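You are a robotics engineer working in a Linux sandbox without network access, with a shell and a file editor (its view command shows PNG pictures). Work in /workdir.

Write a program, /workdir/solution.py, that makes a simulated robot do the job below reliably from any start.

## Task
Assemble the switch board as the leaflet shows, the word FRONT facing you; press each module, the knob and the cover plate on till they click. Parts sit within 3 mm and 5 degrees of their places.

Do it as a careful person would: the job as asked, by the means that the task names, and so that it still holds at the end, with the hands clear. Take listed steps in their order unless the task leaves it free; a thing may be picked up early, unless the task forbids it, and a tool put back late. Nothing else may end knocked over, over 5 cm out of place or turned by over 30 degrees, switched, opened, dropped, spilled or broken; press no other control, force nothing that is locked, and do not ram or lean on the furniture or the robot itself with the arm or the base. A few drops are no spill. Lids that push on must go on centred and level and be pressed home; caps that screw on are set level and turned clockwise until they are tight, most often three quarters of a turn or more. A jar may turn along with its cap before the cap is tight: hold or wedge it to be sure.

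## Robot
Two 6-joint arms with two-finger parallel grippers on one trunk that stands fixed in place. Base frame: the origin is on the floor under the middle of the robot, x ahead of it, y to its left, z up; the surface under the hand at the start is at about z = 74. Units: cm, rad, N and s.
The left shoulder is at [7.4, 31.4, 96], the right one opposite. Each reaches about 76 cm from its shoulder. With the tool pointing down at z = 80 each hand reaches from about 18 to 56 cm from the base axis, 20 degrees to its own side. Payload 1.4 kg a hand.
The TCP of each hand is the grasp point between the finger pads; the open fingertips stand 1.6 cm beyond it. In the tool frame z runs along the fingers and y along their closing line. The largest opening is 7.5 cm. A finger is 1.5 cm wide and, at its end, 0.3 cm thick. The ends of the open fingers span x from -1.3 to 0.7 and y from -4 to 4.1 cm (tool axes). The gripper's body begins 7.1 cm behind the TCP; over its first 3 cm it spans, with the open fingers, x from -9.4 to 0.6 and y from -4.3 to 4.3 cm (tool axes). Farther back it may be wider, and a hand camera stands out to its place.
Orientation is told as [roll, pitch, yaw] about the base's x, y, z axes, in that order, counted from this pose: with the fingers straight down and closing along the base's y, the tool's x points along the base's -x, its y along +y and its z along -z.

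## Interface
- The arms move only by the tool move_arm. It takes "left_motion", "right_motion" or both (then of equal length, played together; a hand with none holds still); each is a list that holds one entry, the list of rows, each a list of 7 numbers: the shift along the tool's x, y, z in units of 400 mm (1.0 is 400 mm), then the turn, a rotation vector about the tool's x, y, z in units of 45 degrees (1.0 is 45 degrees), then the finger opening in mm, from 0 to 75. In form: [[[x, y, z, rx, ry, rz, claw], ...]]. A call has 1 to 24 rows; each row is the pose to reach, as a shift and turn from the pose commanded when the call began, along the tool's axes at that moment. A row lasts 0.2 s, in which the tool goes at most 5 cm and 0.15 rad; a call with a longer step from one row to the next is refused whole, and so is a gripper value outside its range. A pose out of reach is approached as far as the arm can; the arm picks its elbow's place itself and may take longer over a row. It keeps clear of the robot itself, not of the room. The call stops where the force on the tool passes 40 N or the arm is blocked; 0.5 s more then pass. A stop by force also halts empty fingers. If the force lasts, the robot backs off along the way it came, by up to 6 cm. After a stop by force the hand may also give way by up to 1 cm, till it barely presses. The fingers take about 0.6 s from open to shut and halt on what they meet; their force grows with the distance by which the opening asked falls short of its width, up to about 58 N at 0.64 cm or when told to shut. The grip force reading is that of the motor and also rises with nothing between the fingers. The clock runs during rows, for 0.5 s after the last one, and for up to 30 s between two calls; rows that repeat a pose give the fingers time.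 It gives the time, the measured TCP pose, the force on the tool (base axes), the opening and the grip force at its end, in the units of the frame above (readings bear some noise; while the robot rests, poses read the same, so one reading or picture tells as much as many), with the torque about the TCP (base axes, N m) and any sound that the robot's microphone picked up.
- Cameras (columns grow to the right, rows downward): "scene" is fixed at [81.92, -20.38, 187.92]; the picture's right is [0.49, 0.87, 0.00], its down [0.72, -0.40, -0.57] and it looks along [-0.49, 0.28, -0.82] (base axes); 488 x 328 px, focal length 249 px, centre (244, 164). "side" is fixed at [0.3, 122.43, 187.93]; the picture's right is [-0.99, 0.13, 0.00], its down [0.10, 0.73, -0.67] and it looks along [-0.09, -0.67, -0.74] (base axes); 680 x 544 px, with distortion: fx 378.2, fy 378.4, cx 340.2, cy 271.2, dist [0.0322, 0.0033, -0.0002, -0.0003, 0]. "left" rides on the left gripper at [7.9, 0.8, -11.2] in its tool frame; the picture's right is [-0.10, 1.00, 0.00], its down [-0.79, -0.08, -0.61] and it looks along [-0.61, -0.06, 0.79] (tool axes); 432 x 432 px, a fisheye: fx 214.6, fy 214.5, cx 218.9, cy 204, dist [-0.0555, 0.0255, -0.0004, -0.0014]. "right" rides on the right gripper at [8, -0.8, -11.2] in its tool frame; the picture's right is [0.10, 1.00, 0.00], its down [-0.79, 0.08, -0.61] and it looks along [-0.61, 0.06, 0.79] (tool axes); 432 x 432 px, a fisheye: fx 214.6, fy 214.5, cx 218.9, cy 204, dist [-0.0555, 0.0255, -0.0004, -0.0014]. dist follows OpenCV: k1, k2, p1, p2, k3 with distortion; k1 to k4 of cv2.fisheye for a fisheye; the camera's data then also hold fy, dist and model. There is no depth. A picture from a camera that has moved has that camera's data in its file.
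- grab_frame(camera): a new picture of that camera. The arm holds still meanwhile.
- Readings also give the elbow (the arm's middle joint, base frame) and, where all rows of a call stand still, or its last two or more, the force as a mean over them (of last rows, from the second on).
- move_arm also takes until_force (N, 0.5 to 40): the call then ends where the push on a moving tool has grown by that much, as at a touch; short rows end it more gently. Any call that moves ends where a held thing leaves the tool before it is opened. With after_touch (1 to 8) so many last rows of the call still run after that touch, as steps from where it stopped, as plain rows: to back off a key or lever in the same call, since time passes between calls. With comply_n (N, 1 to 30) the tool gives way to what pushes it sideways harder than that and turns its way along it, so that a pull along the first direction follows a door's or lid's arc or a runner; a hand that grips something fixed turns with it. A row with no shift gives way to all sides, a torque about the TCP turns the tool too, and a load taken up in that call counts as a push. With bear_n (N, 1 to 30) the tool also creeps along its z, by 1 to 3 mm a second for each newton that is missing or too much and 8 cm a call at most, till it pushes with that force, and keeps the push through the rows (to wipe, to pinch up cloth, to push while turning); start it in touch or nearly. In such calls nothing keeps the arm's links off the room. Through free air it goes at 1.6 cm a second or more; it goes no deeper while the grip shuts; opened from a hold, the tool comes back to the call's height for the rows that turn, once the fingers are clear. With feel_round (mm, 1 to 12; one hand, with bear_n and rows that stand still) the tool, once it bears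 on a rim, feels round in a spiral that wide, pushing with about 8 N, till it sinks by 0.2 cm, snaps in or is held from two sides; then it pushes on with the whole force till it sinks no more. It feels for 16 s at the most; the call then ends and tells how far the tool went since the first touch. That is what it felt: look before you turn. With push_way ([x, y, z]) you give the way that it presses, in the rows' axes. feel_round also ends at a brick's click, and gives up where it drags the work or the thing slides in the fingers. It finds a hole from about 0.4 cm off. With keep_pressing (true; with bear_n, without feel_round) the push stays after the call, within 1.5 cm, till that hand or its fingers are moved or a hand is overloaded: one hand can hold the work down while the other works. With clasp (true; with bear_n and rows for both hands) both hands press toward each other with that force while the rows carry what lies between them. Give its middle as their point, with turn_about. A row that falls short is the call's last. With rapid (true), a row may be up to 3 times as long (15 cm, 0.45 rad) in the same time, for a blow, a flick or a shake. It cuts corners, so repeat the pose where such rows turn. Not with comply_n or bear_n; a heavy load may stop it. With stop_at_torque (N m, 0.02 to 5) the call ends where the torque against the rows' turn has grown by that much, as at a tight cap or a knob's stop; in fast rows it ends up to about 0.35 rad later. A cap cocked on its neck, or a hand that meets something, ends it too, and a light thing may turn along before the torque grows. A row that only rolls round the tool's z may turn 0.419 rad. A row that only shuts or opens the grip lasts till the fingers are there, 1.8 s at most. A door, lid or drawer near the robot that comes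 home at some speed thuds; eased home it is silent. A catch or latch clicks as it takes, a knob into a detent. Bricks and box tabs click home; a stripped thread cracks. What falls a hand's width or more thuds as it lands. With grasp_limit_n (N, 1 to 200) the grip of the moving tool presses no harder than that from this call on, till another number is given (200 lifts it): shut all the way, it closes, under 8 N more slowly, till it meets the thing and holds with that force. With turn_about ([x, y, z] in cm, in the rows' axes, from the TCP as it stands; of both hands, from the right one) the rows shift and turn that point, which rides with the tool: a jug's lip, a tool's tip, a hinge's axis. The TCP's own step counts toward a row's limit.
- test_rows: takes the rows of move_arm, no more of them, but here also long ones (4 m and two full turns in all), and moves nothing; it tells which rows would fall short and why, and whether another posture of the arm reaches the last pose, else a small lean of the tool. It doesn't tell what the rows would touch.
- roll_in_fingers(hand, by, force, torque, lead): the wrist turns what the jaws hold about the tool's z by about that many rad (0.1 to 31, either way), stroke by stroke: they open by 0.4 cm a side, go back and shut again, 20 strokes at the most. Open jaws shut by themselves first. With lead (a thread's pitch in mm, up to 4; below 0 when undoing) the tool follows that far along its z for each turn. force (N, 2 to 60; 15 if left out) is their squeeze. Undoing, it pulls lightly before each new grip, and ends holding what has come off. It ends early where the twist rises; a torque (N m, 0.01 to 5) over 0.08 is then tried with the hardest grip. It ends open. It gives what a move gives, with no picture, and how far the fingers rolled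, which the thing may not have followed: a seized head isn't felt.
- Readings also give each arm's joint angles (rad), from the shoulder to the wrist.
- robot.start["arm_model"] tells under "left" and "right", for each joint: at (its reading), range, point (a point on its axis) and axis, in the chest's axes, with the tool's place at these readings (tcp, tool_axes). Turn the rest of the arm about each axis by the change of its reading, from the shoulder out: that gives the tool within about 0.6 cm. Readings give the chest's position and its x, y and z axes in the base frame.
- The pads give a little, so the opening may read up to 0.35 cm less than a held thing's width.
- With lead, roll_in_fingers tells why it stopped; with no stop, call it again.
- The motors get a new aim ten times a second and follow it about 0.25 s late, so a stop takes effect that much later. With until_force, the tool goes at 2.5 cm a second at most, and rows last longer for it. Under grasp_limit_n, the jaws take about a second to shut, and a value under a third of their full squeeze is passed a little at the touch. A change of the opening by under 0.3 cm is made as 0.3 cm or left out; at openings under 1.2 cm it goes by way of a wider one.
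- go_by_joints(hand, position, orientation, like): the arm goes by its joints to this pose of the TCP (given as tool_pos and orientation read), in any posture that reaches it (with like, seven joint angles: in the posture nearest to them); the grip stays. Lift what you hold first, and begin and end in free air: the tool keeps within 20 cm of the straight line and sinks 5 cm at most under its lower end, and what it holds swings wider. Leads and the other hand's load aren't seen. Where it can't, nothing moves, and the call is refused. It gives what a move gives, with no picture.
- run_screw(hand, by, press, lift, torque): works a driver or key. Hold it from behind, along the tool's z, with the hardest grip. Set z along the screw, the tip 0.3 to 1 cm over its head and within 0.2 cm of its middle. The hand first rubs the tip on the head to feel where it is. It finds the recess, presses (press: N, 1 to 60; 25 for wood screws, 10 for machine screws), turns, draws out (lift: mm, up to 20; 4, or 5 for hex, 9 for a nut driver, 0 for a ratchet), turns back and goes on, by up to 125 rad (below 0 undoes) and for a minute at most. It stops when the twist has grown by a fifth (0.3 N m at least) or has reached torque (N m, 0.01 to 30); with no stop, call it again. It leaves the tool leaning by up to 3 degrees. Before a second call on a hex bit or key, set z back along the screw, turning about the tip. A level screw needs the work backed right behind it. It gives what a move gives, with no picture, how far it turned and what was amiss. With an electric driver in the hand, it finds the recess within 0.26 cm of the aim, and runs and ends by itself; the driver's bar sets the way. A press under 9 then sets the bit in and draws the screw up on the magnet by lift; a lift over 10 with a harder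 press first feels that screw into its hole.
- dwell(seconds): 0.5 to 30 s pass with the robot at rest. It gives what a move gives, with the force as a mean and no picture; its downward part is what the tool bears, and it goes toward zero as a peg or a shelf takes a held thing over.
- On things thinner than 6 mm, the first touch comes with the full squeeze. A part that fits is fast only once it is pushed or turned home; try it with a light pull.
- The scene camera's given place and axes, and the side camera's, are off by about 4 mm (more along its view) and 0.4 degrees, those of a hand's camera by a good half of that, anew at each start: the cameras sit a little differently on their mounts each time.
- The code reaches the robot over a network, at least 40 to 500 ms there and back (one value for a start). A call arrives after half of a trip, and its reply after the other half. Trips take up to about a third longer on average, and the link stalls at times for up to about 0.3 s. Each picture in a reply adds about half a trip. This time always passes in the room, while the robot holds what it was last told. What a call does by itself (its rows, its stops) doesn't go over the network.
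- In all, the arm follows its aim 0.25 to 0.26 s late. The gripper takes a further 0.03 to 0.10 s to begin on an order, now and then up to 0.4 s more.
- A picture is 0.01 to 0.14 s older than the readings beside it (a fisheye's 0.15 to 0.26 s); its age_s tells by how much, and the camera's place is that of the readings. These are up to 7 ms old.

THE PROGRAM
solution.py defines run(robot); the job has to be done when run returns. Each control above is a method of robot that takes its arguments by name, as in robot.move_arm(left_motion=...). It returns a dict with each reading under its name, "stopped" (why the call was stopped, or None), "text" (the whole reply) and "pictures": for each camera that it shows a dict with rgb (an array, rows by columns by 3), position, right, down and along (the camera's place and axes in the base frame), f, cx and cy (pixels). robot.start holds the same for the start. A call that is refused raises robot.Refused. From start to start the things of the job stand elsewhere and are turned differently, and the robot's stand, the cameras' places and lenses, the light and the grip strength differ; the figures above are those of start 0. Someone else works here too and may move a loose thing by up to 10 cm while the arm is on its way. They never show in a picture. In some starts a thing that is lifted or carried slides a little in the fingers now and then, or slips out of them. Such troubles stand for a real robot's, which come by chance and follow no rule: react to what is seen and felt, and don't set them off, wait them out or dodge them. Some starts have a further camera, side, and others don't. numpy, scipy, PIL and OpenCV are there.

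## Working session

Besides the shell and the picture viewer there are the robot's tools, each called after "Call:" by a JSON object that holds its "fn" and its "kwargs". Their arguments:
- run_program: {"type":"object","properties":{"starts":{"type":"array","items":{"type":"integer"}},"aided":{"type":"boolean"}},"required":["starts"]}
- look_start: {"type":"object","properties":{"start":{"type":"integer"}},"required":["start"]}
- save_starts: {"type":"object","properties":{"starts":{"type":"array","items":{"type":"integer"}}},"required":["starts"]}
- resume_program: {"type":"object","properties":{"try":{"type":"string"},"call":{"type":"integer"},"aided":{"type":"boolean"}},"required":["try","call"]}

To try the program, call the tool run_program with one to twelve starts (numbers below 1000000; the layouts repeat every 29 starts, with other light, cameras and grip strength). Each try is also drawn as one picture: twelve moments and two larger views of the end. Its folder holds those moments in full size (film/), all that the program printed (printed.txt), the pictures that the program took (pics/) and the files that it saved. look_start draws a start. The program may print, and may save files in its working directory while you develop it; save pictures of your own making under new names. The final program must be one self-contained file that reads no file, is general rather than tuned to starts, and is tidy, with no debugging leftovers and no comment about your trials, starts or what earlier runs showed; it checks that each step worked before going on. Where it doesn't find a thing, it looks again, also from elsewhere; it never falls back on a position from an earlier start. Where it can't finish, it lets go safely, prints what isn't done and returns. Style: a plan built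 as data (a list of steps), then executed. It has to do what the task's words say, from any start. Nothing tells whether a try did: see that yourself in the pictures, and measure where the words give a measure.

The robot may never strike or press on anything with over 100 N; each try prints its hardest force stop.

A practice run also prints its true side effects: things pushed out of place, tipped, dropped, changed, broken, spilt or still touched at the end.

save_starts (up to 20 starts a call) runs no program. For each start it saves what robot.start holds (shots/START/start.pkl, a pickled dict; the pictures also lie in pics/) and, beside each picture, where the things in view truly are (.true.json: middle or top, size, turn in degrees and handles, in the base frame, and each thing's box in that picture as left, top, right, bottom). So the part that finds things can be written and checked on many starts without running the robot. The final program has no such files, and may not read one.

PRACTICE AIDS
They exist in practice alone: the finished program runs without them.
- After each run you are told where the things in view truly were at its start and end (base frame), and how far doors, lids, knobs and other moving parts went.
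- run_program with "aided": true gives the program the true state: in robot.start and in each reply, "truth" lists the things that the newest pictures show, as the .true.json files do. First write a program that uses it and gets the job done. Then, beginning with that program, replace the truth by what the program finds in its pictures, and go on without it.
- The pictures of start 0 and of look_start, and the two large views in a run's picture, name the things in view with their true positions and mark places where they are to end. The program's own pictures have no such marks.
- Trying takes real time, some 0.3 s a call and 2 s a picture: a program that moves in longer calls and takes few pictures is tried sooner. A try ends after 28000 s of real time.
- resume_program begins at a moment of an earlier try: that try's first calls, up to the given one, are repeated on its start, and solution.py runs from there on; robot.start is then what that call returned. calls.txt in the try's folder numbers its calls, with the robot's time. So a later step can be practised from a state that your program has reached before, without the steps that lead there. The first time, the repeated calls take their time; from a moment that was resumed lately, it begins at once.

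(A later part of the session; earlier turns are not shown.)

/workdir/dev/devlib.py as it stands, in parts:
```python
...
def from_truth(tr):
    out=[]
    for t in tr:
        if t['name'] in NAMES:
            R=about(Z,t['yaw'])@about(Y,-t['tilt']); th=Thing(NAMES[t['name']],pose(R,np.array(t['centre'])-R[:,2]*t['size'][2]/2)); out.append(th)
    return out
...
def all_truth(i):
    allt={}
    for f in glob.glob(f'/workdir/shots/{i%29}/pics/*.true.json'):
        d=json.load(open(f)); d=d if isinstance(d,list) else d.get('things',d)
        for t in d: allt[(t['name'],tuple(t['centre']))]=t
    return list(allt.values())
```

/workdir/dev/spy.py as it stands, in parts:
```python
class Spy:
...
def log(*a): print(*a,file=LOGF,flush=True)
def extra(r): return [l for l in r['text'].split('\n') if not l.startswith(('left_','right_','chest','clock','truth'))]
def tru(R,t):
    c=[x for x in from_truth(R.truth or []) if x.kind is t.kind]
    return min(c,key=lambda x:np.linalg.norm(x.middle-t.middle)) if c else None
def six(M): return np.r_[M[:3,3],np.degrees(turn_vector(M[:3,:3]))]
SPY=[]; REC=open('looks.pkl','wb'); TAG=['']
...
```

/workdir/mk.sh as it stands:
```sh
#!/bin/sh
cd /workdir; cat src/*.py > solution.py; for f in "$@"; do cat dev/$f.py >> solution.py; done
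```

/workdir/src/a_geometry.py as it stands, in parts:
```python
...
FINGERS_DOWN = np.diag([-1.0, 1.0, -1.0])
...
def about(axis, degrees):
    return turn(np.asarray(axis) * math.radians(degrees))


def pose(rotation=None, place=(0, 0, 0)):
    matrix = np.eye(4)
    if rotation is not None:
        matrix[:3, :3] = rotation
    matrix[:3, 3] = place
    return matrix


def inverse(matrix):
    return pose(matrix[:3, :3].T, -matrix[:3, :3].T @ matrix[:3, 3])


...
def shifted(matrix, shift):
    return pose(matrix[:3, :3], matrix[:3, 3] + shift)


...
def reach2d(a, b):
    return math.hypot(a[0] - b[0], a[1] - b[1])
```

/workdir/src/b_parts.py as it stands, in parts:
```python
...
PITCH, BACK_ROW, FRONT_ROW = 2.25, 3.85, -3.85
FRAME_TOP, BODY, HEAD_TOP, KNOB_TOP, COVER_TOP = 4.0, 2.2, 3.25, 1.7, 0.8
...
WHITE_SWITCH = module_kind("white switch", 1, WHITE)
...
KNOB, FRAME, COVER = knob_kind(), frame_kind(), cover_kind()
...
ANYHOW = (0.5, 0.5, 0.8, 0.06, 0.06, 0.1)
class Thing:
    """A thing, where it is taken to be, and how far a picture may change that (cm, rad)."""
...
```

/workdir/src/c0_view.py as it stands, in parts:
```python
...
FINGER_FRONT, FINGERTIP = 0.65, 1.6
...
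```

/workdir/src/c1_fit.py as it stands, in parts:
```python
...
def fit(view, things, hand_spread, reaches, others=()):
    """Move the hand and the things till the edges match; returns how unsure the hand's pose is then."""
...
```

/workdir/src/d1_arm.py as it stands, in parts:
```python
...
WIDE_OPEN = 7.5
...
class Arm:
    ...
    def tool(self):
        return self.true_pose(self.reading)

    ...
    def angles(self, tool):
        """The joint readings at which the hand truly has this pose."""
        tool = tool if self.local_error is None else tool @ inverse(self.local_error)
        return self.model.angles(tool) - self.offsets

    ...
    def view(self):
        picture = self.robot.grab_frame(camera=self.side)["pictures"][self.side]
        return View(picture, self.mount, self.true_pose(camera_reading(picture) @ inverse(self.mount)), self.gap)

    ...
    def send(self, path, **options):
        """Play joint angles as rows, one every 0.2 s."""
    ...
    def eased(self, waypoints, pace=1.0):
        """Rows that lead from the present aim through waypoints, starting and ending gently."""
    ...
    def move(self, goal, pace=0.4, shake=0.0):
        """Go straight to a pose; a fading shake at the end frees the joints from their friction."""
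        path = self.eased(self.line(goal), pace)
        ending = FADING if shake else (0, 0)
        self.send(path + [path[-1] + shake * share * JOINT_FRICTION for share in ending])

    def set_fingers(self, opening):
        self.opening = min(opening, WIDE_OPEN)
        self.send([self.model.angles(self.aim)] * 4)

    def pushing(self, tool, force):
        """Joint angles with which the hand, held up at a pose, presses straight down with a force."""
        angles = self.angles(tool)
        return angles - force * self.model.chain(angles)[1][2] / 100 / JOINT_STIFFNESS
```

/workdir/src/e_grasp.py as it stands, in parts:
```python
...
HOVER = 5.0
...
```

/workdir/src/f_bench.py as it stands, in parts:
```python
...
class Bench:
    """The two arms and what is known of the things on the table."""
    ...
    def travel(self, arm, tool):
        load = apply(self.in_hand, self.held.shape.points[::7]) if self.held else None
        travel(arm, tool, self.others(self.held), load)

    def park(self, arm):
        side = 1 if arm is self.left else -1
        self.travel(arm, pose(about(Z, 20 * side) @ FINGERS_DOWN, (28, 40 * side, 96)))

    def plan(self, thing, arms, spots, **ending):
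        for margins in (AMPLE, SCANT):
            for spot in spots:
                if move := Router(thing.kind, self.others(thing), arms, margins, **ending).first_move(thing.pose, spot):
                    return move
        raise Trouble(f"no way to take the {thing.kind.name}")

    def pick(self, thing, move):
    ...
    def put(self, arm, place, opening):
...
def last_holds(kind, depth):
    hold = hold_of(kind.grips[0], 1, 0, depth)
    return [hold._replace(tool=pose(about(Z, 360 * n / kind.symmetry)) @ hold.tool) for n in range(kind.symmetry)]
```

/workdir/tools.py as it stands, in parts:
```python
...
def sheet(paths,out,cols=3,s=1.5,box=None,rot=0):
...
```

```bash
cd /workdir && cat src/e_grasp.py src/f_bench.py; for f in devlib load spy e6 plantest truth; do echo "#### $f"; cat dev/$f.py; done; cat tools.py
```

```text
# ---------------------------------------------------------------- choosing grasps and ways

Hold = namedtuple("Hold", "tool width merit")
Move = namedtuple("Move", "merit arm hold opening target")
Margins = namedtuple("Margins", "room joints")
AMPLE, SCANT = Margins(0.3, 0.2), Margins(0.08, 0.08)
HOVER = 5.0
PLAYS = (2.2, 1.2)
WORK_AREA_END = 72.0
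APPROACH_ANGLES = [sign * angle for angle in (0, 10, 20, 30, 40, 55, 65, 75, 85) for sign in (1, -1)][1:]


def hold_of(grip, sign, angle, depth, merit=0.0):
    """The tool's pose on a thing: closing along a grip's axis, the fingertips some depth past its point."""
    way = about(grip.axis, angle) @ (X if grip.axis[2] else -Z)
    axes = np.array([np.cross(sign * grip.axis, way), sign * grip.axis, way]).T
    return Hold(pose(axes, grip.point + axes @ (0.1, 0, depth - FINGERTIP)), grip.width, merit)


def all_holds(kind):
    return [hold_of(grip, sign, angle + half_turn, depth, depth - grip.depths[0])
            for grip in kind.grips for depth in grip.depths
            for sign in (1, -1) for angle in APPROACH_ANGLES for half_turn in (0, 180)]


@functools.cache
def hand_points(gap):
    """Points on the fingers, the gripper's body and the camera, and the room that each one needs."""
    points = [(x, y, -7.1) for x in np.linspace(-9.6, 0.6, 5) for y in np.linspace(-4.3, 4.3, 5)]
    for side in (-1, 1):
        sections = finger_sections(gap, side)
        for section in [*sections[:-1], *(sections[:-2] + sections[1:-1]) / 2]:
            points += list(np.linspace(section[:2], section[2:], 2 + int(np.ptp(section[:, 0]) / 1.3)).reshape(-1, 3))
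    points = np.array([*points, (8.5, 0, -11.7), (4, 0, -11.7)])
    return points, 0.05 * (FINGERTIP - points[:, 2]) + 1.5 * (points[:, 0] > 8)


def room(tools, gap, things, load=None):
    """For each pose of the tool, how far the hand and its load keep from the table and the things."""
    points, needs = hand_points(round(gap, 1))
    if load is not None:
        points, needs = np.vstack([points, load]), np.r_[needs, np.zeros(len(load))]
    tools = np.asarray(tools)
    points = points @ tools[:, :3, :3].transpose(0, 2, 1) + tools[:, None, :3, 3]
    distance = np.minimum(points[..., 2] - TABLE, WORK_AREA_END - points[..., 0])
    for thing in things:
        local = apply(inverse(thing.pose), points)
        near = (np.abs(local - thing.shape.middle) < thing.shape.bounds[1] - thing.shape.middle + 3).all(-1)
        if near.any():
            distance[near] = np.minimum(distance[near], thing.shape.distance(local[near]))
    return (distance - needs).min(1)


class Router:
    """Finds a way for a thing, on which it is set down and taken anew as often as need be.

    The way ends with the thing at a goal pose or, where last holds are given, in one of them."""

    def __init__(self, kind, others, arms, margins, goal=None, last_holds=()):
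        self.kind, self.others, self.arms, self.margins, self.goal = kind, others, arms, margins, goal
        self.holds, self.last_count = [*last_holds, *all_holds(kind)], len(last_holds)
        self.tools = np.array([hold.tool for hold in self.holds])

    def from_above(self, place):
        """Which holds close sideways and come from above."""
        up = place[2, :3] @ self.tools[:, :3, :3]
        return (np.abs(up[:, 1]) < 0.2) & (up[:, 0] > -0.87) & (up[:, 0] < 0.6) & (up[:, 2] < 0)

    def rate(self, arm, place, numbers):
        """Merit and opening of those holds that the arm can take on the thing at a place."""
        by_width, rated = {}, {}
        for number in numbers:
            tool = place @ self.tools[number]
            margin = arm.margin(tool)
            margin = min(margin, arm.margin(shifted(tool, HOVER * Z))) if margin > self.margins.joints else margin
            if margin > self.margins.joints:
                by_width.setdefault(self.holds[number].width, []).append((number, tool, margin))
        things = [*self.others, Thing(self.kind, place)]
        for width, group in by_width.items():
            rooms = [room([tool for _, tool, _ in group], width + play, things) for play in PLAYS]
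            for (number, tool, margin), wide, narrow in zip(group, *rooms):
                clear, play = (wide, PLAYS[0]) if wide > min(narrow - 0.01, 0.45) else (narrow, PLAYS[1])
                if clear > self.margins.room:
                    merit = self.holds[number].merit + 2 * min(clear, 0.6) + 2 * min(margin, 0.45) - 1.5 * tool[2, 2]
                    rated[number] = merit, width + play
        return rated

    def best_move(self, place, targets):
        """The best move to one of the targets, given as (pose, merit); with no targets, into a last hold."""
        for arm in self.arms if targets else self.arms[:1]:
            fitting = [self.from_above(target) for target, _ in targets] or [np.arange(len(self.holds)) < self.last_count]
            starts = self.rate(arm, place, np.flatnonzero(self.from_above(place) & np.any(fitting, axis=0)))
            best = sorted(starts, key=lambda number: -starts[number][0])[:40]
            moves = [] if targets else [Move(starts[n][0], arm, self.holds[n], starts[n][1], None) for n in best]
            for (target, worth), fits in zip(targets, fitting):
                moves += [Move(starts[n][0] + (merit + worth) / 2, arm, self.holds[n], starts[n][1], target)
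                          for n, (merit, _) in self.rate(arm, target, [n for n in best if fits[n]]).items()]
            if moves:
                return max(moves, key=lambda move: move.merit)
        return None

    def first_move(self, place, spot):
        """The first move of the shortest way by a spot on the table, or None."""
        targets, rests = [] if self.goal is None else [(self.goal, 0)], list(self.kind.rests)
        while not (move := self.best_move(place, targets)):
            stations = [(number, resting(self.kind, about(Z, yaw) @ rest, spot, TABLE))
                        for number, rest in enumerate(rests) for yaw in range(0, 360, 30)]
            onward = [(number, station, self.best_move(station, targets)) for number, station in stations
                      if keeps_clear(Thing(self.kind, station), self.others)]
            targets = [(station, move.merit) for _, station, move in onward if move]
            rests = [rest for number, rest in enumerate(rests) if not any(n == number and m for n, _, m in onward)]
            if not targets:
                return None
        return move


def keeps_clear(thing, others):
    points = apply(thing.pose, thing.shape.points[::3])
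    return all(other.shape.distance(apply(inverse(other.pose), points)).min() > 0.5 for other in others
               if reach2d(other.middle, thing.middle) < other.shape.radius + thing.shape.radius + 1)


def travel(arm, goal, things, load=None, pace=0.9):
    """Go to a pose through free air, in an arch that is high enough."""
    arm.local_error = None
    if arm.margin(goal) < 0:
        raise Trouble(f"a pose is out of the {arm.side} arm's reach")
    start, shares = arm.true_pose(arm.aim), np.linspace(0, 1, 17)[1:]
    by_joints = [arm.angles(start) + share * (arm.angles(goal) - arm.angles(start)) for share in shares]
    turns = [arm.model.tool(angles + arm.offsets)[:3, :3] for angles in by_joints]
    wanted, ways = min(1.0, 0.8 * room([start, goal], arm.opening, things, load).min()), []
    for arch in (0, 1.5, 3, 5, 8, 12):
        way = []
        for share, rotation, plain in zip(shares, turns, by_joints):
            lift = arch * min(1, 5 * share, 5 * (1 - share))
            angles = arm.angles(pose(rotation, (1 - share) * start[:3, 3] + share * goal[:3, 3] + lift * Z))
            way.append(angles if arm.model.margin(angles) > 0 else plain)
        clear = room([arm.model.tool(angles + arm.offsets) for angles in way], arm.opening, things, load).min()
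        ways.append((clear, way))
        if clear >= wanted:
            break
    path = arm.eased(max(ways, key=lambda entry: entry[0])[1], pace)
    arm.send(path + [path[-1]] * 2)

# ---------------------------------------------------------------- handling things

WIDE_FIT, CLOSE_FIT = (14, 10, 6, 4, 3, 2.5), (6, 4, 3, 2.5)


class Bench:
    """The two arms and what is known of the things on the table."""

    def __init__(self, robot):
        self.left, self.right = Arm(robot, "left"), Arm(robot, "right")
        self.things, self.held, self.in_hand = [], None, None

    def others(self, thing):
        return [other for other in self.things if other is not thing]

    def look(self, arm):
        view = arm.view()
        if self.held:
            self.held.pose = view.tool @ self.in_hand
        arm.locate(view, self.things, WIDE_FIT if arm.local_error is None else CLOSE_FIT)
        if self.held:
            self.in_hand = inverse(view.tool) @ self.held.pose
        return view

    def travel(self, arm, tool):
        load = apply(self.in_hand, self.held.shape.points[::7]) if self.held else None
        travel(arm, tool, self.others(self.held), load)

    def park(self, arm):
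        side = 1 if arm is self.left else -1
        self.travel(arm, pose(about(Z, 20 * side) @ FINGERS_DOWN, (28, 40 * side, 96)))

    def plan(self, thing, arms, spots, **ending):
        for margins in (AMPLE, SCANT):
            for spot in spots:
                if move := Router(thing.kind, self.others(thing), arms, margins, **ending).first_move(thing.pose, spot):
                    return move
        raise Trouble(f"no way to take the {thing.kind.name}")

    def pick(self, thing, move):
        arm = move.arm
        arm.opening = min(move.opening, WIDE_OPEN)
        self.travel(arm, shifted(thing.pose @ move.hold.tool, HOVER * Z))
        self.look(arm)
        arm.move(thing.pose @ move.hold.tool, shake=0.8)
        self.in_hand = inverse(arm.tool) @ thing.pose
        arm.set_fingers(0)
        self.held, thing.slack, self.in_hand = thing, IN_HAND, inverse(move.hold.tool)
        arm.move(shifted(arm.tool, HOVER * Z))

    def put(self, arm, place, opening):
        thing = self.held
        if thing.kind is FRAME:
            here = arm.true_pose(arm.aim)
            self.travel(arm, shifted(here, X * (place[0, 3] - 3 - (here @ self.in_hand)[0, 3])))
        self.travel(arm, shifted(place, 3.5 * Z) @ inverse(self.in_hand))
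        self.look(arm)
        arm.move(shifted(place, -0.2 * Z) @ inverse(self.in_hand))
        arm.set_fingers(opening)
        self.held, thing.slack, thing.pose = None, RESTING, place
        arm.move(shifted(arm.tool, HOVER * Z))


def last_holds(kind, depth):
    hold = hold_of(kind.grips[0], 1, 0, depth)
    return [hold._replace(tool=pose(about(Z, 360 * n / kind.symmetry)) @ hold.tool) for n in range(kind.symmetry)]
#### devlib
import pickle,sys,time,json,glob
np.set_printoptions(suppress=True,precision=2,linewidth=200)
NAMES={'switch board frame':FRAME,'white switch module':WHITE_SWITCH,'black blank module':BLANK,'fan regulator module':REGULATOR,'green pilot light module':PILOT_LIGHT,'red switch module':RED_SWITCH,'three-pin outlet module':OUTLET,'round fan knob':KNOB,'brown cover plate':COVER,'module tray':MODULE_TRAY,'cover tray':COVER_TRAY}
def from_truth(tr):
    out=[]
    for t in tr:
        if t['name'] in NAMES:
            R=about(Z,t['yaw'])@about(Y,-t['tilt']); th=Thing(NAMES[t['name']],pose(R,np.array(t['centre'])-R[:,2]*t['size'][2]/2)); out.append(th)
    return out
def read(r,h): return pose(Rotation.from_euler('xyz',r[h+'_orientation']).as_matrix()@FINGERS_DOWN, r[h+'_tool_pos'])
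def draw(v,things,s=3,box=(0,0,432,280),mask=True):
    im=cv2.resize(v.rgb,None,fx=s,fy=s,interpolation=cv2.INTER_CUBIC)
    if mask: cv2.drawContours(im,cv2.findContours(cv2.resize(v.free.astype(np.uint8),None,fx=s,fy=s),cv2.RETR_LIST,cv2.CHAIN_APPROX_NONE)[0],-1,(0,255,255),1)
    if things:
        for p in visible_edges(v,things).pixels: cv2.circle(im,tuple(np.rint((p+.5)*s-.5).astype(int)),1 if s>2 else 0,(255,0,255),-1)
    return im[int(box[1]*s):int(box[3]*s),int(box[0]*s):int(box[2]*s)]
def all_truth(i):
    allt={}
    for f in glob.glob(f'/workdir/shots/{i%29}/pics/*.true.json'):
        d=json.load(open(f)); d=d if isinstance(d,list) else d.get('things',d)
        for t in d: allt[(t['name'],tuple(t['centre']))]=t
    return list(allt.values())
#### load
import glob
for f in sorted(glob.glob('/workdir/src/*.py'))+['/workdir/dev/devlib.py']: exec(compile(open(f).read(),f,'exec'))
import sys; sys.path.insert(0,'/workdir')
from tools import sheet
KINDS={k.name:k for k in NAMES.values()}
def looks(run):
    import os
    f=open((glob.glob(f'/workdir/runs/{run}*')[0] if not os.path.isdir(run) else run)+'/looks.pkl','rb'); out=[]
    while 1:
        try: out.append(pickle.load(f))
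        except Exception: return out
def things_of(state):
    out=[]
    for n,p,s,so in state:
        t=Thing(KINDS[n],p.copy(),[x for x in (RESTING,IN_HAND,ANYHOW,s) if x==s][0]); out.append(t)
        if so: t.shape=Shape([Solid(*x) for x in so],.3)
    return out
def six(M): return np.r_[M[:3,3],np.degrees(turn_vector(M[:3,:3]))]
#### spy
class Spy:
    def __init__(s,robot): s.r=robot; s.start=robot.start; s.Refused=robot.Refused; s.truth=None; s.pics=[]; SPY.append(s)
    def __getattr__(s,n):
        f=getattr(s.r,n)
        def g(**k):
            r=f(**k)
            if r.get('truth') and n=='grab_frame': s.truth=r['truth']
            if n=='grab_frame': s.pics.append(r['pictures'][k['camera']])
            return r
        return g
LOGF=open('log.txt','w')
def log(*a): print(*a,file=LOGF,flush=True)
def extra(r): return [l for l in r['text'].split('\n') if not l.startswith(('left_','right_','chest','clock','truth'))]
def tru(R,t):
    c=[x for x in from_truth(R.truth or []) if x.kind is t.kind]
    return min(c,key=lambda x:np.linalg.norm(x.middle-t.middle)) if c else None
def six(M): return np.r_[M[:3,3],np.degrees(turn_vector(M[:3,:3]))]
SPY=[]; REC=open('looks.pkl','wb'); TAG=['']
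_locate=Arm.locate
def _state(things): return [(t.kind.name,t.pose.copy(),t.slack,None if t.shape is t.kind.shape else [tuple(x) for x in t.shape.solids]) for t in things]
def locate(self,view,things,reaches):
    rec=dict(side=self.side,pic=SPY[0].pics[-1],mount=self.mount,tool=view.tool.copy(),gap=self.gap,before=_state(things),reaches=reaches,truth=SPY[0].truth,reading=self.reading,offsets=self.offsets.copy(),spread=self.offsets_spread.copy(),first=self.local_error is None,tag=TAG[0],clock=self.reply['clock'])
    out=_locate(self,view,things,reaches); rec.update(tool2=view.tool.copy(),after=_state(things)); pickle.dump(rec,REC); REC.flush(); return out
Arm.locate=locate
#### e6
def run(robot):
    R=Spy(robot); B=Bench(R); L=B.left
    B.things=from_truth(robot.start['truth']); fr=[t for t in B.things if t.kind is FRAME][0]
    B.park(B.right)
    for az,tilt,p in((-40,25,(42,4,90)),(0,30,(48,22,88)),(-70,0,(40,10,88))):
        B.travel(L,pose(about(Z,az)@about(Y,-tilt)@FINGERS_DOWN,p)); v=L.view()
        fit(v,[Thing(t.kind,t.pose,(.05,.05,.03,.003,.003,.01)) for t in B.things],np.diag([1,1,1,.08,.08,.08])**2,(24,20,16,12,8,5,3))
        x=L.angles(L.tool); L.offsets=L.model.angles(v.tool)-(L.model.angles(L.reading)); L.offsets*=[0,0,0,1,1,1]
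        B.look(L); log('offsets',np.degrees(L.offsets))
    goal=pose(about(Z,-90),(31.2,3,74))
    while 1:
        mv=B.plan(fr,[L],[(31.2,3)],goal=goal); B.pick(fr,mv); B.look(L); log(six(fr.pose),[(t['centre'],t['tilt']) for t in R.truth if 'frame' in t['name']],difference(L.reading,L.aim)); log('gap',L.gap,L.reply['left_ft_force'],extra(L.reply)); B.put(L,mv.target,mv.opening); B.look(L); log('frame',six(fr.pose),six(tru(R,fr).pose))
        if mv.target is goal: break
    m=min([t for t in B.things if t.kind is WHITE_SWITCH and t.pose[2,2]>.9],key=lambda t:t.pose[0,3])
    mv=B.plan(m,[L],[(30,30)],last_holds=last_holds(m.kind,.55)); B.pick(m,mv); log('gap',L.gap)
    B.in_hand=inverse(last_holds(m.kind,.55)[0].tool)
    slot=lambda h,dx=0,dy=0: fr.pose@pose(None,(-2.5*PITCH+dx,BACK_ROW+dy,FRAME_TOP+h))
    B.travel(L,slot(1.5)@inverse(B.in_hand)); ims=[]
    def rep(tag):
        v=B.look(L); t=tru(R,m); f=tru(R,fr); ims.append(draw(v,B.things,3,(120,40,320,220),False))
        log(tag,'seen',six(inverse(slot(0))@m.pose),'true',(inverse(f.pose@inverse(fr.pose)@slot(0))@t.pose)[:3,3] if t and f else None,'inhand',six(B.in_hand@last_holds(m.kind,.55)[0].tool),L.reply['left_ft_force'])
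    for dx,dy in((0,0),(.15,0),(0,.15),(-.25,0),(0,-.25),(0,0)):
        rep('start')
        for i in range(2): L.move(slot(.6,dx,dy)@inverse(B.in_hand),shake=.8); rep('aim')
        L.move(slot(-1,dx,dy)@inverse(B.in_hand),pace=.1); rep(f'down {dx} {dy}')
        L.move(slot(-1,dx,dy)@inverse(B.in_hand),shake=1); rep(f'shake')
        if len(ims)<28: L.move(slot(1,dx,dy)@inverse(B.in_hand))
    L.move(slot(-2.)@inverse(B.in_hand),pace=.1,shake=.5); rep('deep'); log(extra(L.reply))
    L.set_fingers(5.8); B.held=None; m.slack=ANYHOW; L.move(shifted(L.tool,3*Z)); rep('free')
    L.set_fingers(0); top=slot(1.05+FINGERTIP)@pose(FINGERS_DOWN@about(Z,0))
    top=pose(L.tool[:3,:3],top[:3,3]); L.move(shifted(top,Z),shake=.8)
    for F in(3,6,10,15,20,25,30):
        L.send(L.eased([L.pushing(top,F)],.2)); log(F,(inverse(top)@L.tool)[:3,3],L.reply['left_ft_force'],extra(L.reply))
    L.move(shifted(top,3*Z)); L.set_fingers(7); rep('end')
    pickle.dump(ims,open('ims.pkl','wb'))
#### plantest
exec(open('dev/load.py').read())
class R: pass
def tiltof(M): return round(math.degrees(math.asin(M[2,0])))
tot={}
for st in range(29):
    r=R(); r.start=pickle.load(open(f'shots/{st}/start.pkl','rb')); L,Rt=Arm(r,'left'),Arm(r,'right')
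    th=from_truth(all_truth(st)); fr=[t for t in th if t.kind is FRAME][0]; cov=[t for t in th if t.kind is COVER][0]
    reg=[t for t in th if t.kind is REGULATOR][0]; fx=31.2 if cov.pose[0,3]<55 else 35.9
    goal=pose(about(Z,-90),(fx,3,74)); out=[]; t0=time.time()
    def route(t,arms,spot,**kw):
        place=t.pose; o=''
        for k in range(5):
            for m,tag in((AMPLE,''),(SCANT,'!')):
                mv=Router(t.kind,[x for x in th if x is not t],arms,m,**kw).first_move(place,spot)
                if mv: break
            if not mv: return o+'FAIL'
            o+=f'{mv.arm.side[0]}{tiltof(place@mv.hold.tool)}{tag}'
            if mv.target is None or mv.target is kw.get('goal'): return o
            place=mv.target
    out.append('F:'+route(fr,[L,Rt],(fx,3),goal=goal)); fr.pose=goal
    for t in th:
        if t.kind in(FRAME,MODULE_TRAY,COVER_TRAY) or (0 and t.kind not in(KNOB,COVER,OUTLET)): continue
        h0=hold_of(t.kind.grips[0],1,0,t.kind.grips[0].depths[0]); last=[h0._replace(tool=pose(about(Z,360*i/t.kind.symmetry))@h0.tool) for i in range(t.kind.symmetry)]
        out.append(t.kind.name[:2]+':'+(route(t,[Rt],(fx,-28),last_holds=last) if t.kind is COVER else route(t,[L,Rt],(fx-1,30),last_holds=last)))
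    print(st,' '.join(out),'%.0fs'%(time.time()-t0),flush=True)
#### truth
import json,glob
def all_truth(i):
    allt={}
    for f in glob.glob(f'/workdir/shots/{i%29}/pics/*.true.json'):
        d=json.load(open(f)); d=d if isinstance(d,list) else d.get('things',d)
        for t in d: allt[(t['name'],tuple(t['centre']))]=t
    return list(allt.values())
import pickle, json, numpy as np, cv2
from PIL import Image
def up(path, box, s, out):
    im=Image.open(path).convert('RGB').crop(box); im=im.resize((im.width*s,im.height*s),Image.BICUBIC); im.save(out)
def sheet(paths,out,cols=3,s=1.5,box=None,rot=0):
    ims=[Image.open(p).convert('RGB') if isinstance(p,str) else Image.fromarray(p) for p in paths]
    if box: ims=[i.crop(box) for i in ims]
    ims=[i.rotate(rot).resize((int(i.width*s),int(i.height*s)),Image.BICUBIC) for i in ims]
    w=max(i.width for i in ims);h=max(i.height for i in ims)
    W=Image.new('RGB',(w*cols,h*((len(ims)+cols-1)//cols)))
    for k,i in enumerate(ims): W.paste(i,((k%cols)*w,(k//cols)*h))
    W.save(out)
```

View /workdir/start0/pics/000_scene.png

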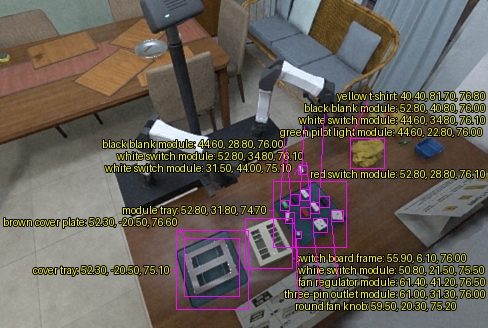

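```bash
cd /workdir && ls runs/009_start30 runs/009_start30/pics runs/010_start30/pics | head -80; ls v pics; cat runs/010_start30/calls.txt | head -20
```

```text
runs/009_start30:
calls.txt
film
film.png
log.txt
pics
printed.txt
solution.py

runs/009_start30/pics:
000_left.json
000_left.png
000_right.json
000_right.png
000_scene.json
000_scene.png
000_side.json
000_side.png
004_left.json
004_left.png
005_left.json
005_left.png
007_left.json
007_left.png
008_left.json
008_left.png
011_left.json
011_left.png
012_left.json
012_left.png
014_left.json
014_left.png
022_left.json
022_left.png
027_left.json
027_left.png
031_left.json
031_left.png
038_left.json
038_left.png
040_left.json
040_left.png
043_left.json
043_left.png
045_left.json
045_left.png

runs/010_start30/pics:
000_left.json
000_left.png
000_right.json
000_right.png
000_scene.json
000_scene.png
000_side.json
000_side.png
004_left.json
004_left.png
005_left.json
005_left.png
007_left.json
007_left.png
008_left.json
008_left.png
011_left.json
011_left.png
012_left.json
012_left.png
014_left.json
014_left.png
019_left.json
019_left.png
025_left.json
025_left.png
030_left.json
030_left.png
034_left.json
034_left.png
041_left.json
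041_left.png
pics:

v:
a.png
b.png
c.png
d.png
1 3.8 s move_arm
2 7.2 s move_arm
3 7.2 s grab_frame
4 7.6 s grab_frame
5 11.0 s move_arm
6 11.1 s grab_frame
7 11.5 s grab_frame
8 16.5 s move_arm
9 16.6 s grab_frame
10 16.9 s grab_frame
11 19.7 s move_arm
12 19.8 s grab_frame
13 23.7 s move_arm
14 25.3 s move_arm
15 27.4 s move_arm
16 27.5 s grab_frame
17 30.6 s move_arm
18 36.0 s move_arm
19 36.7 s move_arm
20 36.8 s grab_frame
```

```bash
cd /workdir && python3 -c "
from tools import *
import glob
f=sorted(glob.glob('runs/009_start30/pics/*_left.png'))
sheet([f[i] for i in (0,1,3,5,7,9,10,11,13)],'v/a.png',3,1.25,(0,0,432,300))
"
```

```text
(no output)
```

View /workdir/v/a.png

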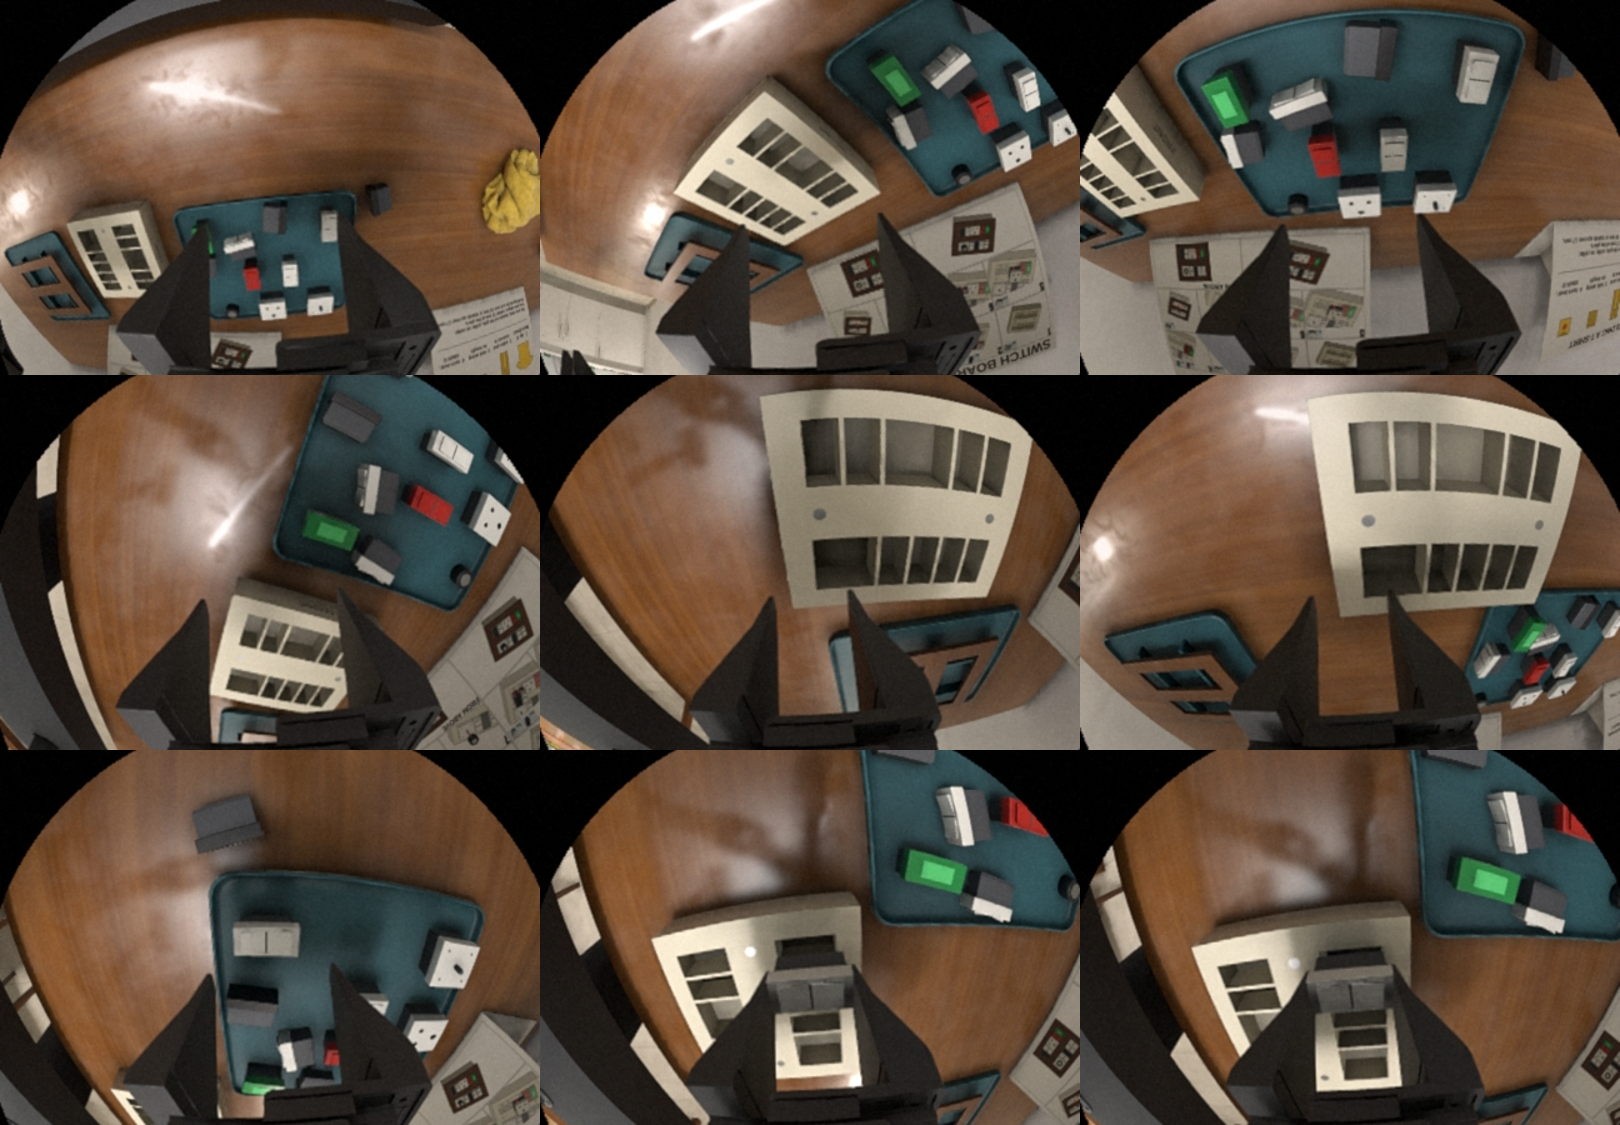

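```bash
cd /workdir && cat > dev/aid.py <<'EOF'
def setup(robot):
    R=Spy(robot); B=Bench(R); L=B.left
    B.things=from_truth(all_truth(START)) if 0 else from_truth(robot.start['truth'])
    _look=B.look
    def look(arm):
        v=arm.view(); T=from_truth(R.truth or [])
        for t in T:
            c=[x for x in B.things if x.kind is t.kind]
            if not c: continue
            if min(np.linalg.norm(x.middle-t.middle) for x in c)>1.5:
                c=[x for x in c if x is not B.held and all(np.linalg.norm(x.middle-y.middle)>1.5 for y in T if y.kind is x.kind)]
                if c and not (B.held and B.held.kind is t.kind): x=min(c,key=lambda x:np.linalg.norm(x.middle-t.middle)); log('sync',x.kind.name,x.middle,t.middle); x.pose=t.pose
        return _look(arm)
    B.look=look
    return R,B
def calib(B,L,s=1):
    for az,tilt,p in((-40,25,(42,4,90)),(0,30,(48,22,88)),(-70,0,(40,10,88))):
        B.travel(L,pose(about(Z,az*s)@about(Y,-tilt)@FINGERS_DOWN,np.array(p)*(1,s,1))); v=L.view()
        fit(v,[Thing(t.kind,t.pose,(.05,.05,.03,.003,.003,.01)) for t in from_truth(SPY[0].truth)],np.diag([1,1,1,.08,.08,.08])**2,(24,20,16,12,8,5,3))
        L.offsets=L.model.angles(v.tool)-(L.model.angles(L.reading)); L.offsets*=[0,0,0,1,1,1]
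        B.look(L); log('offsets',np.degrees(L.offsets))
def take(B,t,arms,spots,**kw):
    for k in range(4):
        mv=B.plan(t,arms,spots,**kw); was=t.middle; a=mv.arm; a.opening=min(mv.opening,WIDE_OPEN)
        B.travel(a,shifted(t.pose@mv.hold.tool,HOVER*Z)); B.look(a)
        if reach2d(was,t.middle)<1.2: break
    B.pick(t,mv); log('gap',a.gap); return mv
EOF
cat > dev/e7.py <<'EOF'
def run(robot):
    R,B=setup(robot); L=B.left; fr=[t for t in B.things if t.kind is FRAME][0]
    B.park(B.right); calib(B,L)
    goal=pose(about(Z,-90),(31.2,3,74))
    while 1:
        mv=take(B,fr,[L],[(31.2,3)],goal=goal); B.put(L,mv.target,mv.opening); B.look(L); log('frame',six(fr.pose),six(tru(R,fr).pose))
        if mv.target is goal: break
    m=min([t for t in B.things if t.kind is WHITE_SWITCH and t.pose[2,2]>.9],key=lambda t:t.pose[0,3])
    mv=take(B,m,[L],[(30,30)],last_holds=last_holds(m.kind,.4))
    B.in_hand=inverse(last_holds(m.kind,.4)[0].tool)
    slot=lambda h,dx=0,dy=0: fr.pose@pose(None,(-2.5*PITCH+dx,BACK_ROW+dy,FRAME_TOP+h))
    B.travel(L,slot(1.5)@inverse(B.in_hand))
    def rep(tag):
        v=B.look(L); t=tru(R,m); f=tru(R,fr)
        log(tag,'seen',six(inverse(slot(0))@m.pose),'true',(inverse(f.pose@inverse(fr.pose)@slot(0))@t.pose)[:3,3] if t and f else None,'inh',six(B.in_hand@last_holds(m.kind,.4)[0].tool),L.reply['left_ft_force'],extra(L.reply))
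    for dx,dy in((0,0),(.15,0),(0,.2),(-.3,0),(0,-.4),(.3,.3),(0,0)):
        rep('start')
        for i in range(2): L.move(slot(.5,dx,dy)@inverse(B.in_hand),shake=.8); rep('aim')
        L.move(slot(-.7,dx,dy)@inverse(B.in_hand),pace=.1,shake=.6); rep(f'down {dx} {dy}')
        if (inverse(slot(0))@m.pose)[2,3]>-.25:
            try: L.send([L.model.angles(L.aim)]*3,bear_n=8,feel_round=5)
            except Trouble as e: log(e)
            L.aim=L.reading; rep('feel')
        if dx or dy or not TAG[0]: L.move(slot(1,dx,dy)@inverse(B.in_hand)); TAG[0]='x'
    L.move(slot(-2.)@inverse(B.in_hand),pace=.1,shake=.5); rep('deep')
    L.set_fingers(5.8); B.held=None; m.slack=ANYHOW; L.move(shifted(L.tool,3*Z)); rep0=rep
    def rep(tag):
        v=B.look(L); log(tag,six(inverse(slot(0))@m.pose),[t for t in R.truth if 'white' in t['name'] and t['centre'][0]<40])
    rep('free')
    L.set_fingers(0); top=slot(1.05+FINGERTIP)
    top=pose(L.tool[:3,:3],top[:3,3]); L.move(shifted(top,Z),shake=.8)
    for F in(3,6,10,15,20,25,30):
        L.send(L.eased([L.pushing(top,F)],.2)); log(F,(inverse(top)@L.tool)[:3,3],L.reply['left_ft_force'],extra(L.reply))
    L.move(shifted(top,3*Z)); L.set_fingers(7); rep('end')
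EOF
./mk.sh devlib spy aid e7
```

```text
(no output)
```

Call:
{"fn": "run_program", "kwargs": {"starts": [30], "aided": true}}

```text
start 30: the program ran to its end; ended at 281 s after 164 calls; force stops 0; side effects: sb white1 is still touched; picture: runs/011_start30/film.png
truly, at the start (base frame, cm): switch board frame middle [46.1, -3.1, 76.0], turned 177.0 degrees; white switch module middle [52.8, 24.8, 76.1], turned -90.0 degrees; white switch module middle [44.6, 30.8, 76.1], turned -90.0 degrees; black blank module middle [41.7, 39.0, 75.0], turned 104.0 degrees; white switch module middle [50.7, 11.3, 75.5], turned 79.0 degrees; fan regulator module middle [61.0, 29.8, 76.5], turned -90.0 degrees; green pilot light module middle [44.6, 12.8, 76.0], turned -90.0 degrees; red switch module middle [52.8, 18.8, 76.1], turned -90.0 degrees; three-pin outlet module middle [61.0, 21.3, 76.0], turned -90.0 degrees; white switch module middle [47.9, 17.8, 75.5], turned 13.0 degrees; black blank module middle [43.3, 23.3, 75.4], turned -98.0 degrees; round fan knob middle [62.8, 13.4, 75.2], turned -36.0 degrees; brown cover plate middle [52.5, -29.3, 76.6], turned -87.0 degrees; module tray middle [52.8, 21.8, 74.7], turned -90.0 degrees; cover tray middle [52.5, -29.3, 75.1], turned -87.0 degrees
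truly, at the end (base frame, cm): switch board frame middle [30.7, 3.3, 76.0], turned -88.0 degrees; white switch module middle [52.8, 24.8, 76.1], turned -90.0 degrees; white switch module middle [34.0, 9.1, 78.9], turned -88.0 degrees; black blank module middle [41.7, 39.0, 75.0], turned 104.0 degrees; white switch module middle [50.7, 11.3, 75.5], turned 79.0 degrees; fan regulator module middle [61.0, 29.8, 76.5], turned -90.0 degrees; green pilot light module middle [44.6, 12.8, 76.0], turned -90.0 degrees; red switch module middle [52.8, 18.8, 76.1], turned -90.0 degrees; three-pin outlet module middle [61.0, 21.3, 76.0], turned -90.0 degrees; white switch module middle [47.9, 17.8, 75.5], turned 13.0 degrees; black blank module middle [43.3, 23.3, 75.4], turned -98.0 degrees; round fan knob middle [62.8, 13.4, 75.2], turned -36.0 degrees; brown cover plate middle [52.5, -29.3, 76.6], turned -87.0 degrees; module tray middle [52.8, 21.8, 74.7], turned -90.0 degrees; cover tray middle [52.5, -29.3, 75.1], turned -87.0 degrees
```

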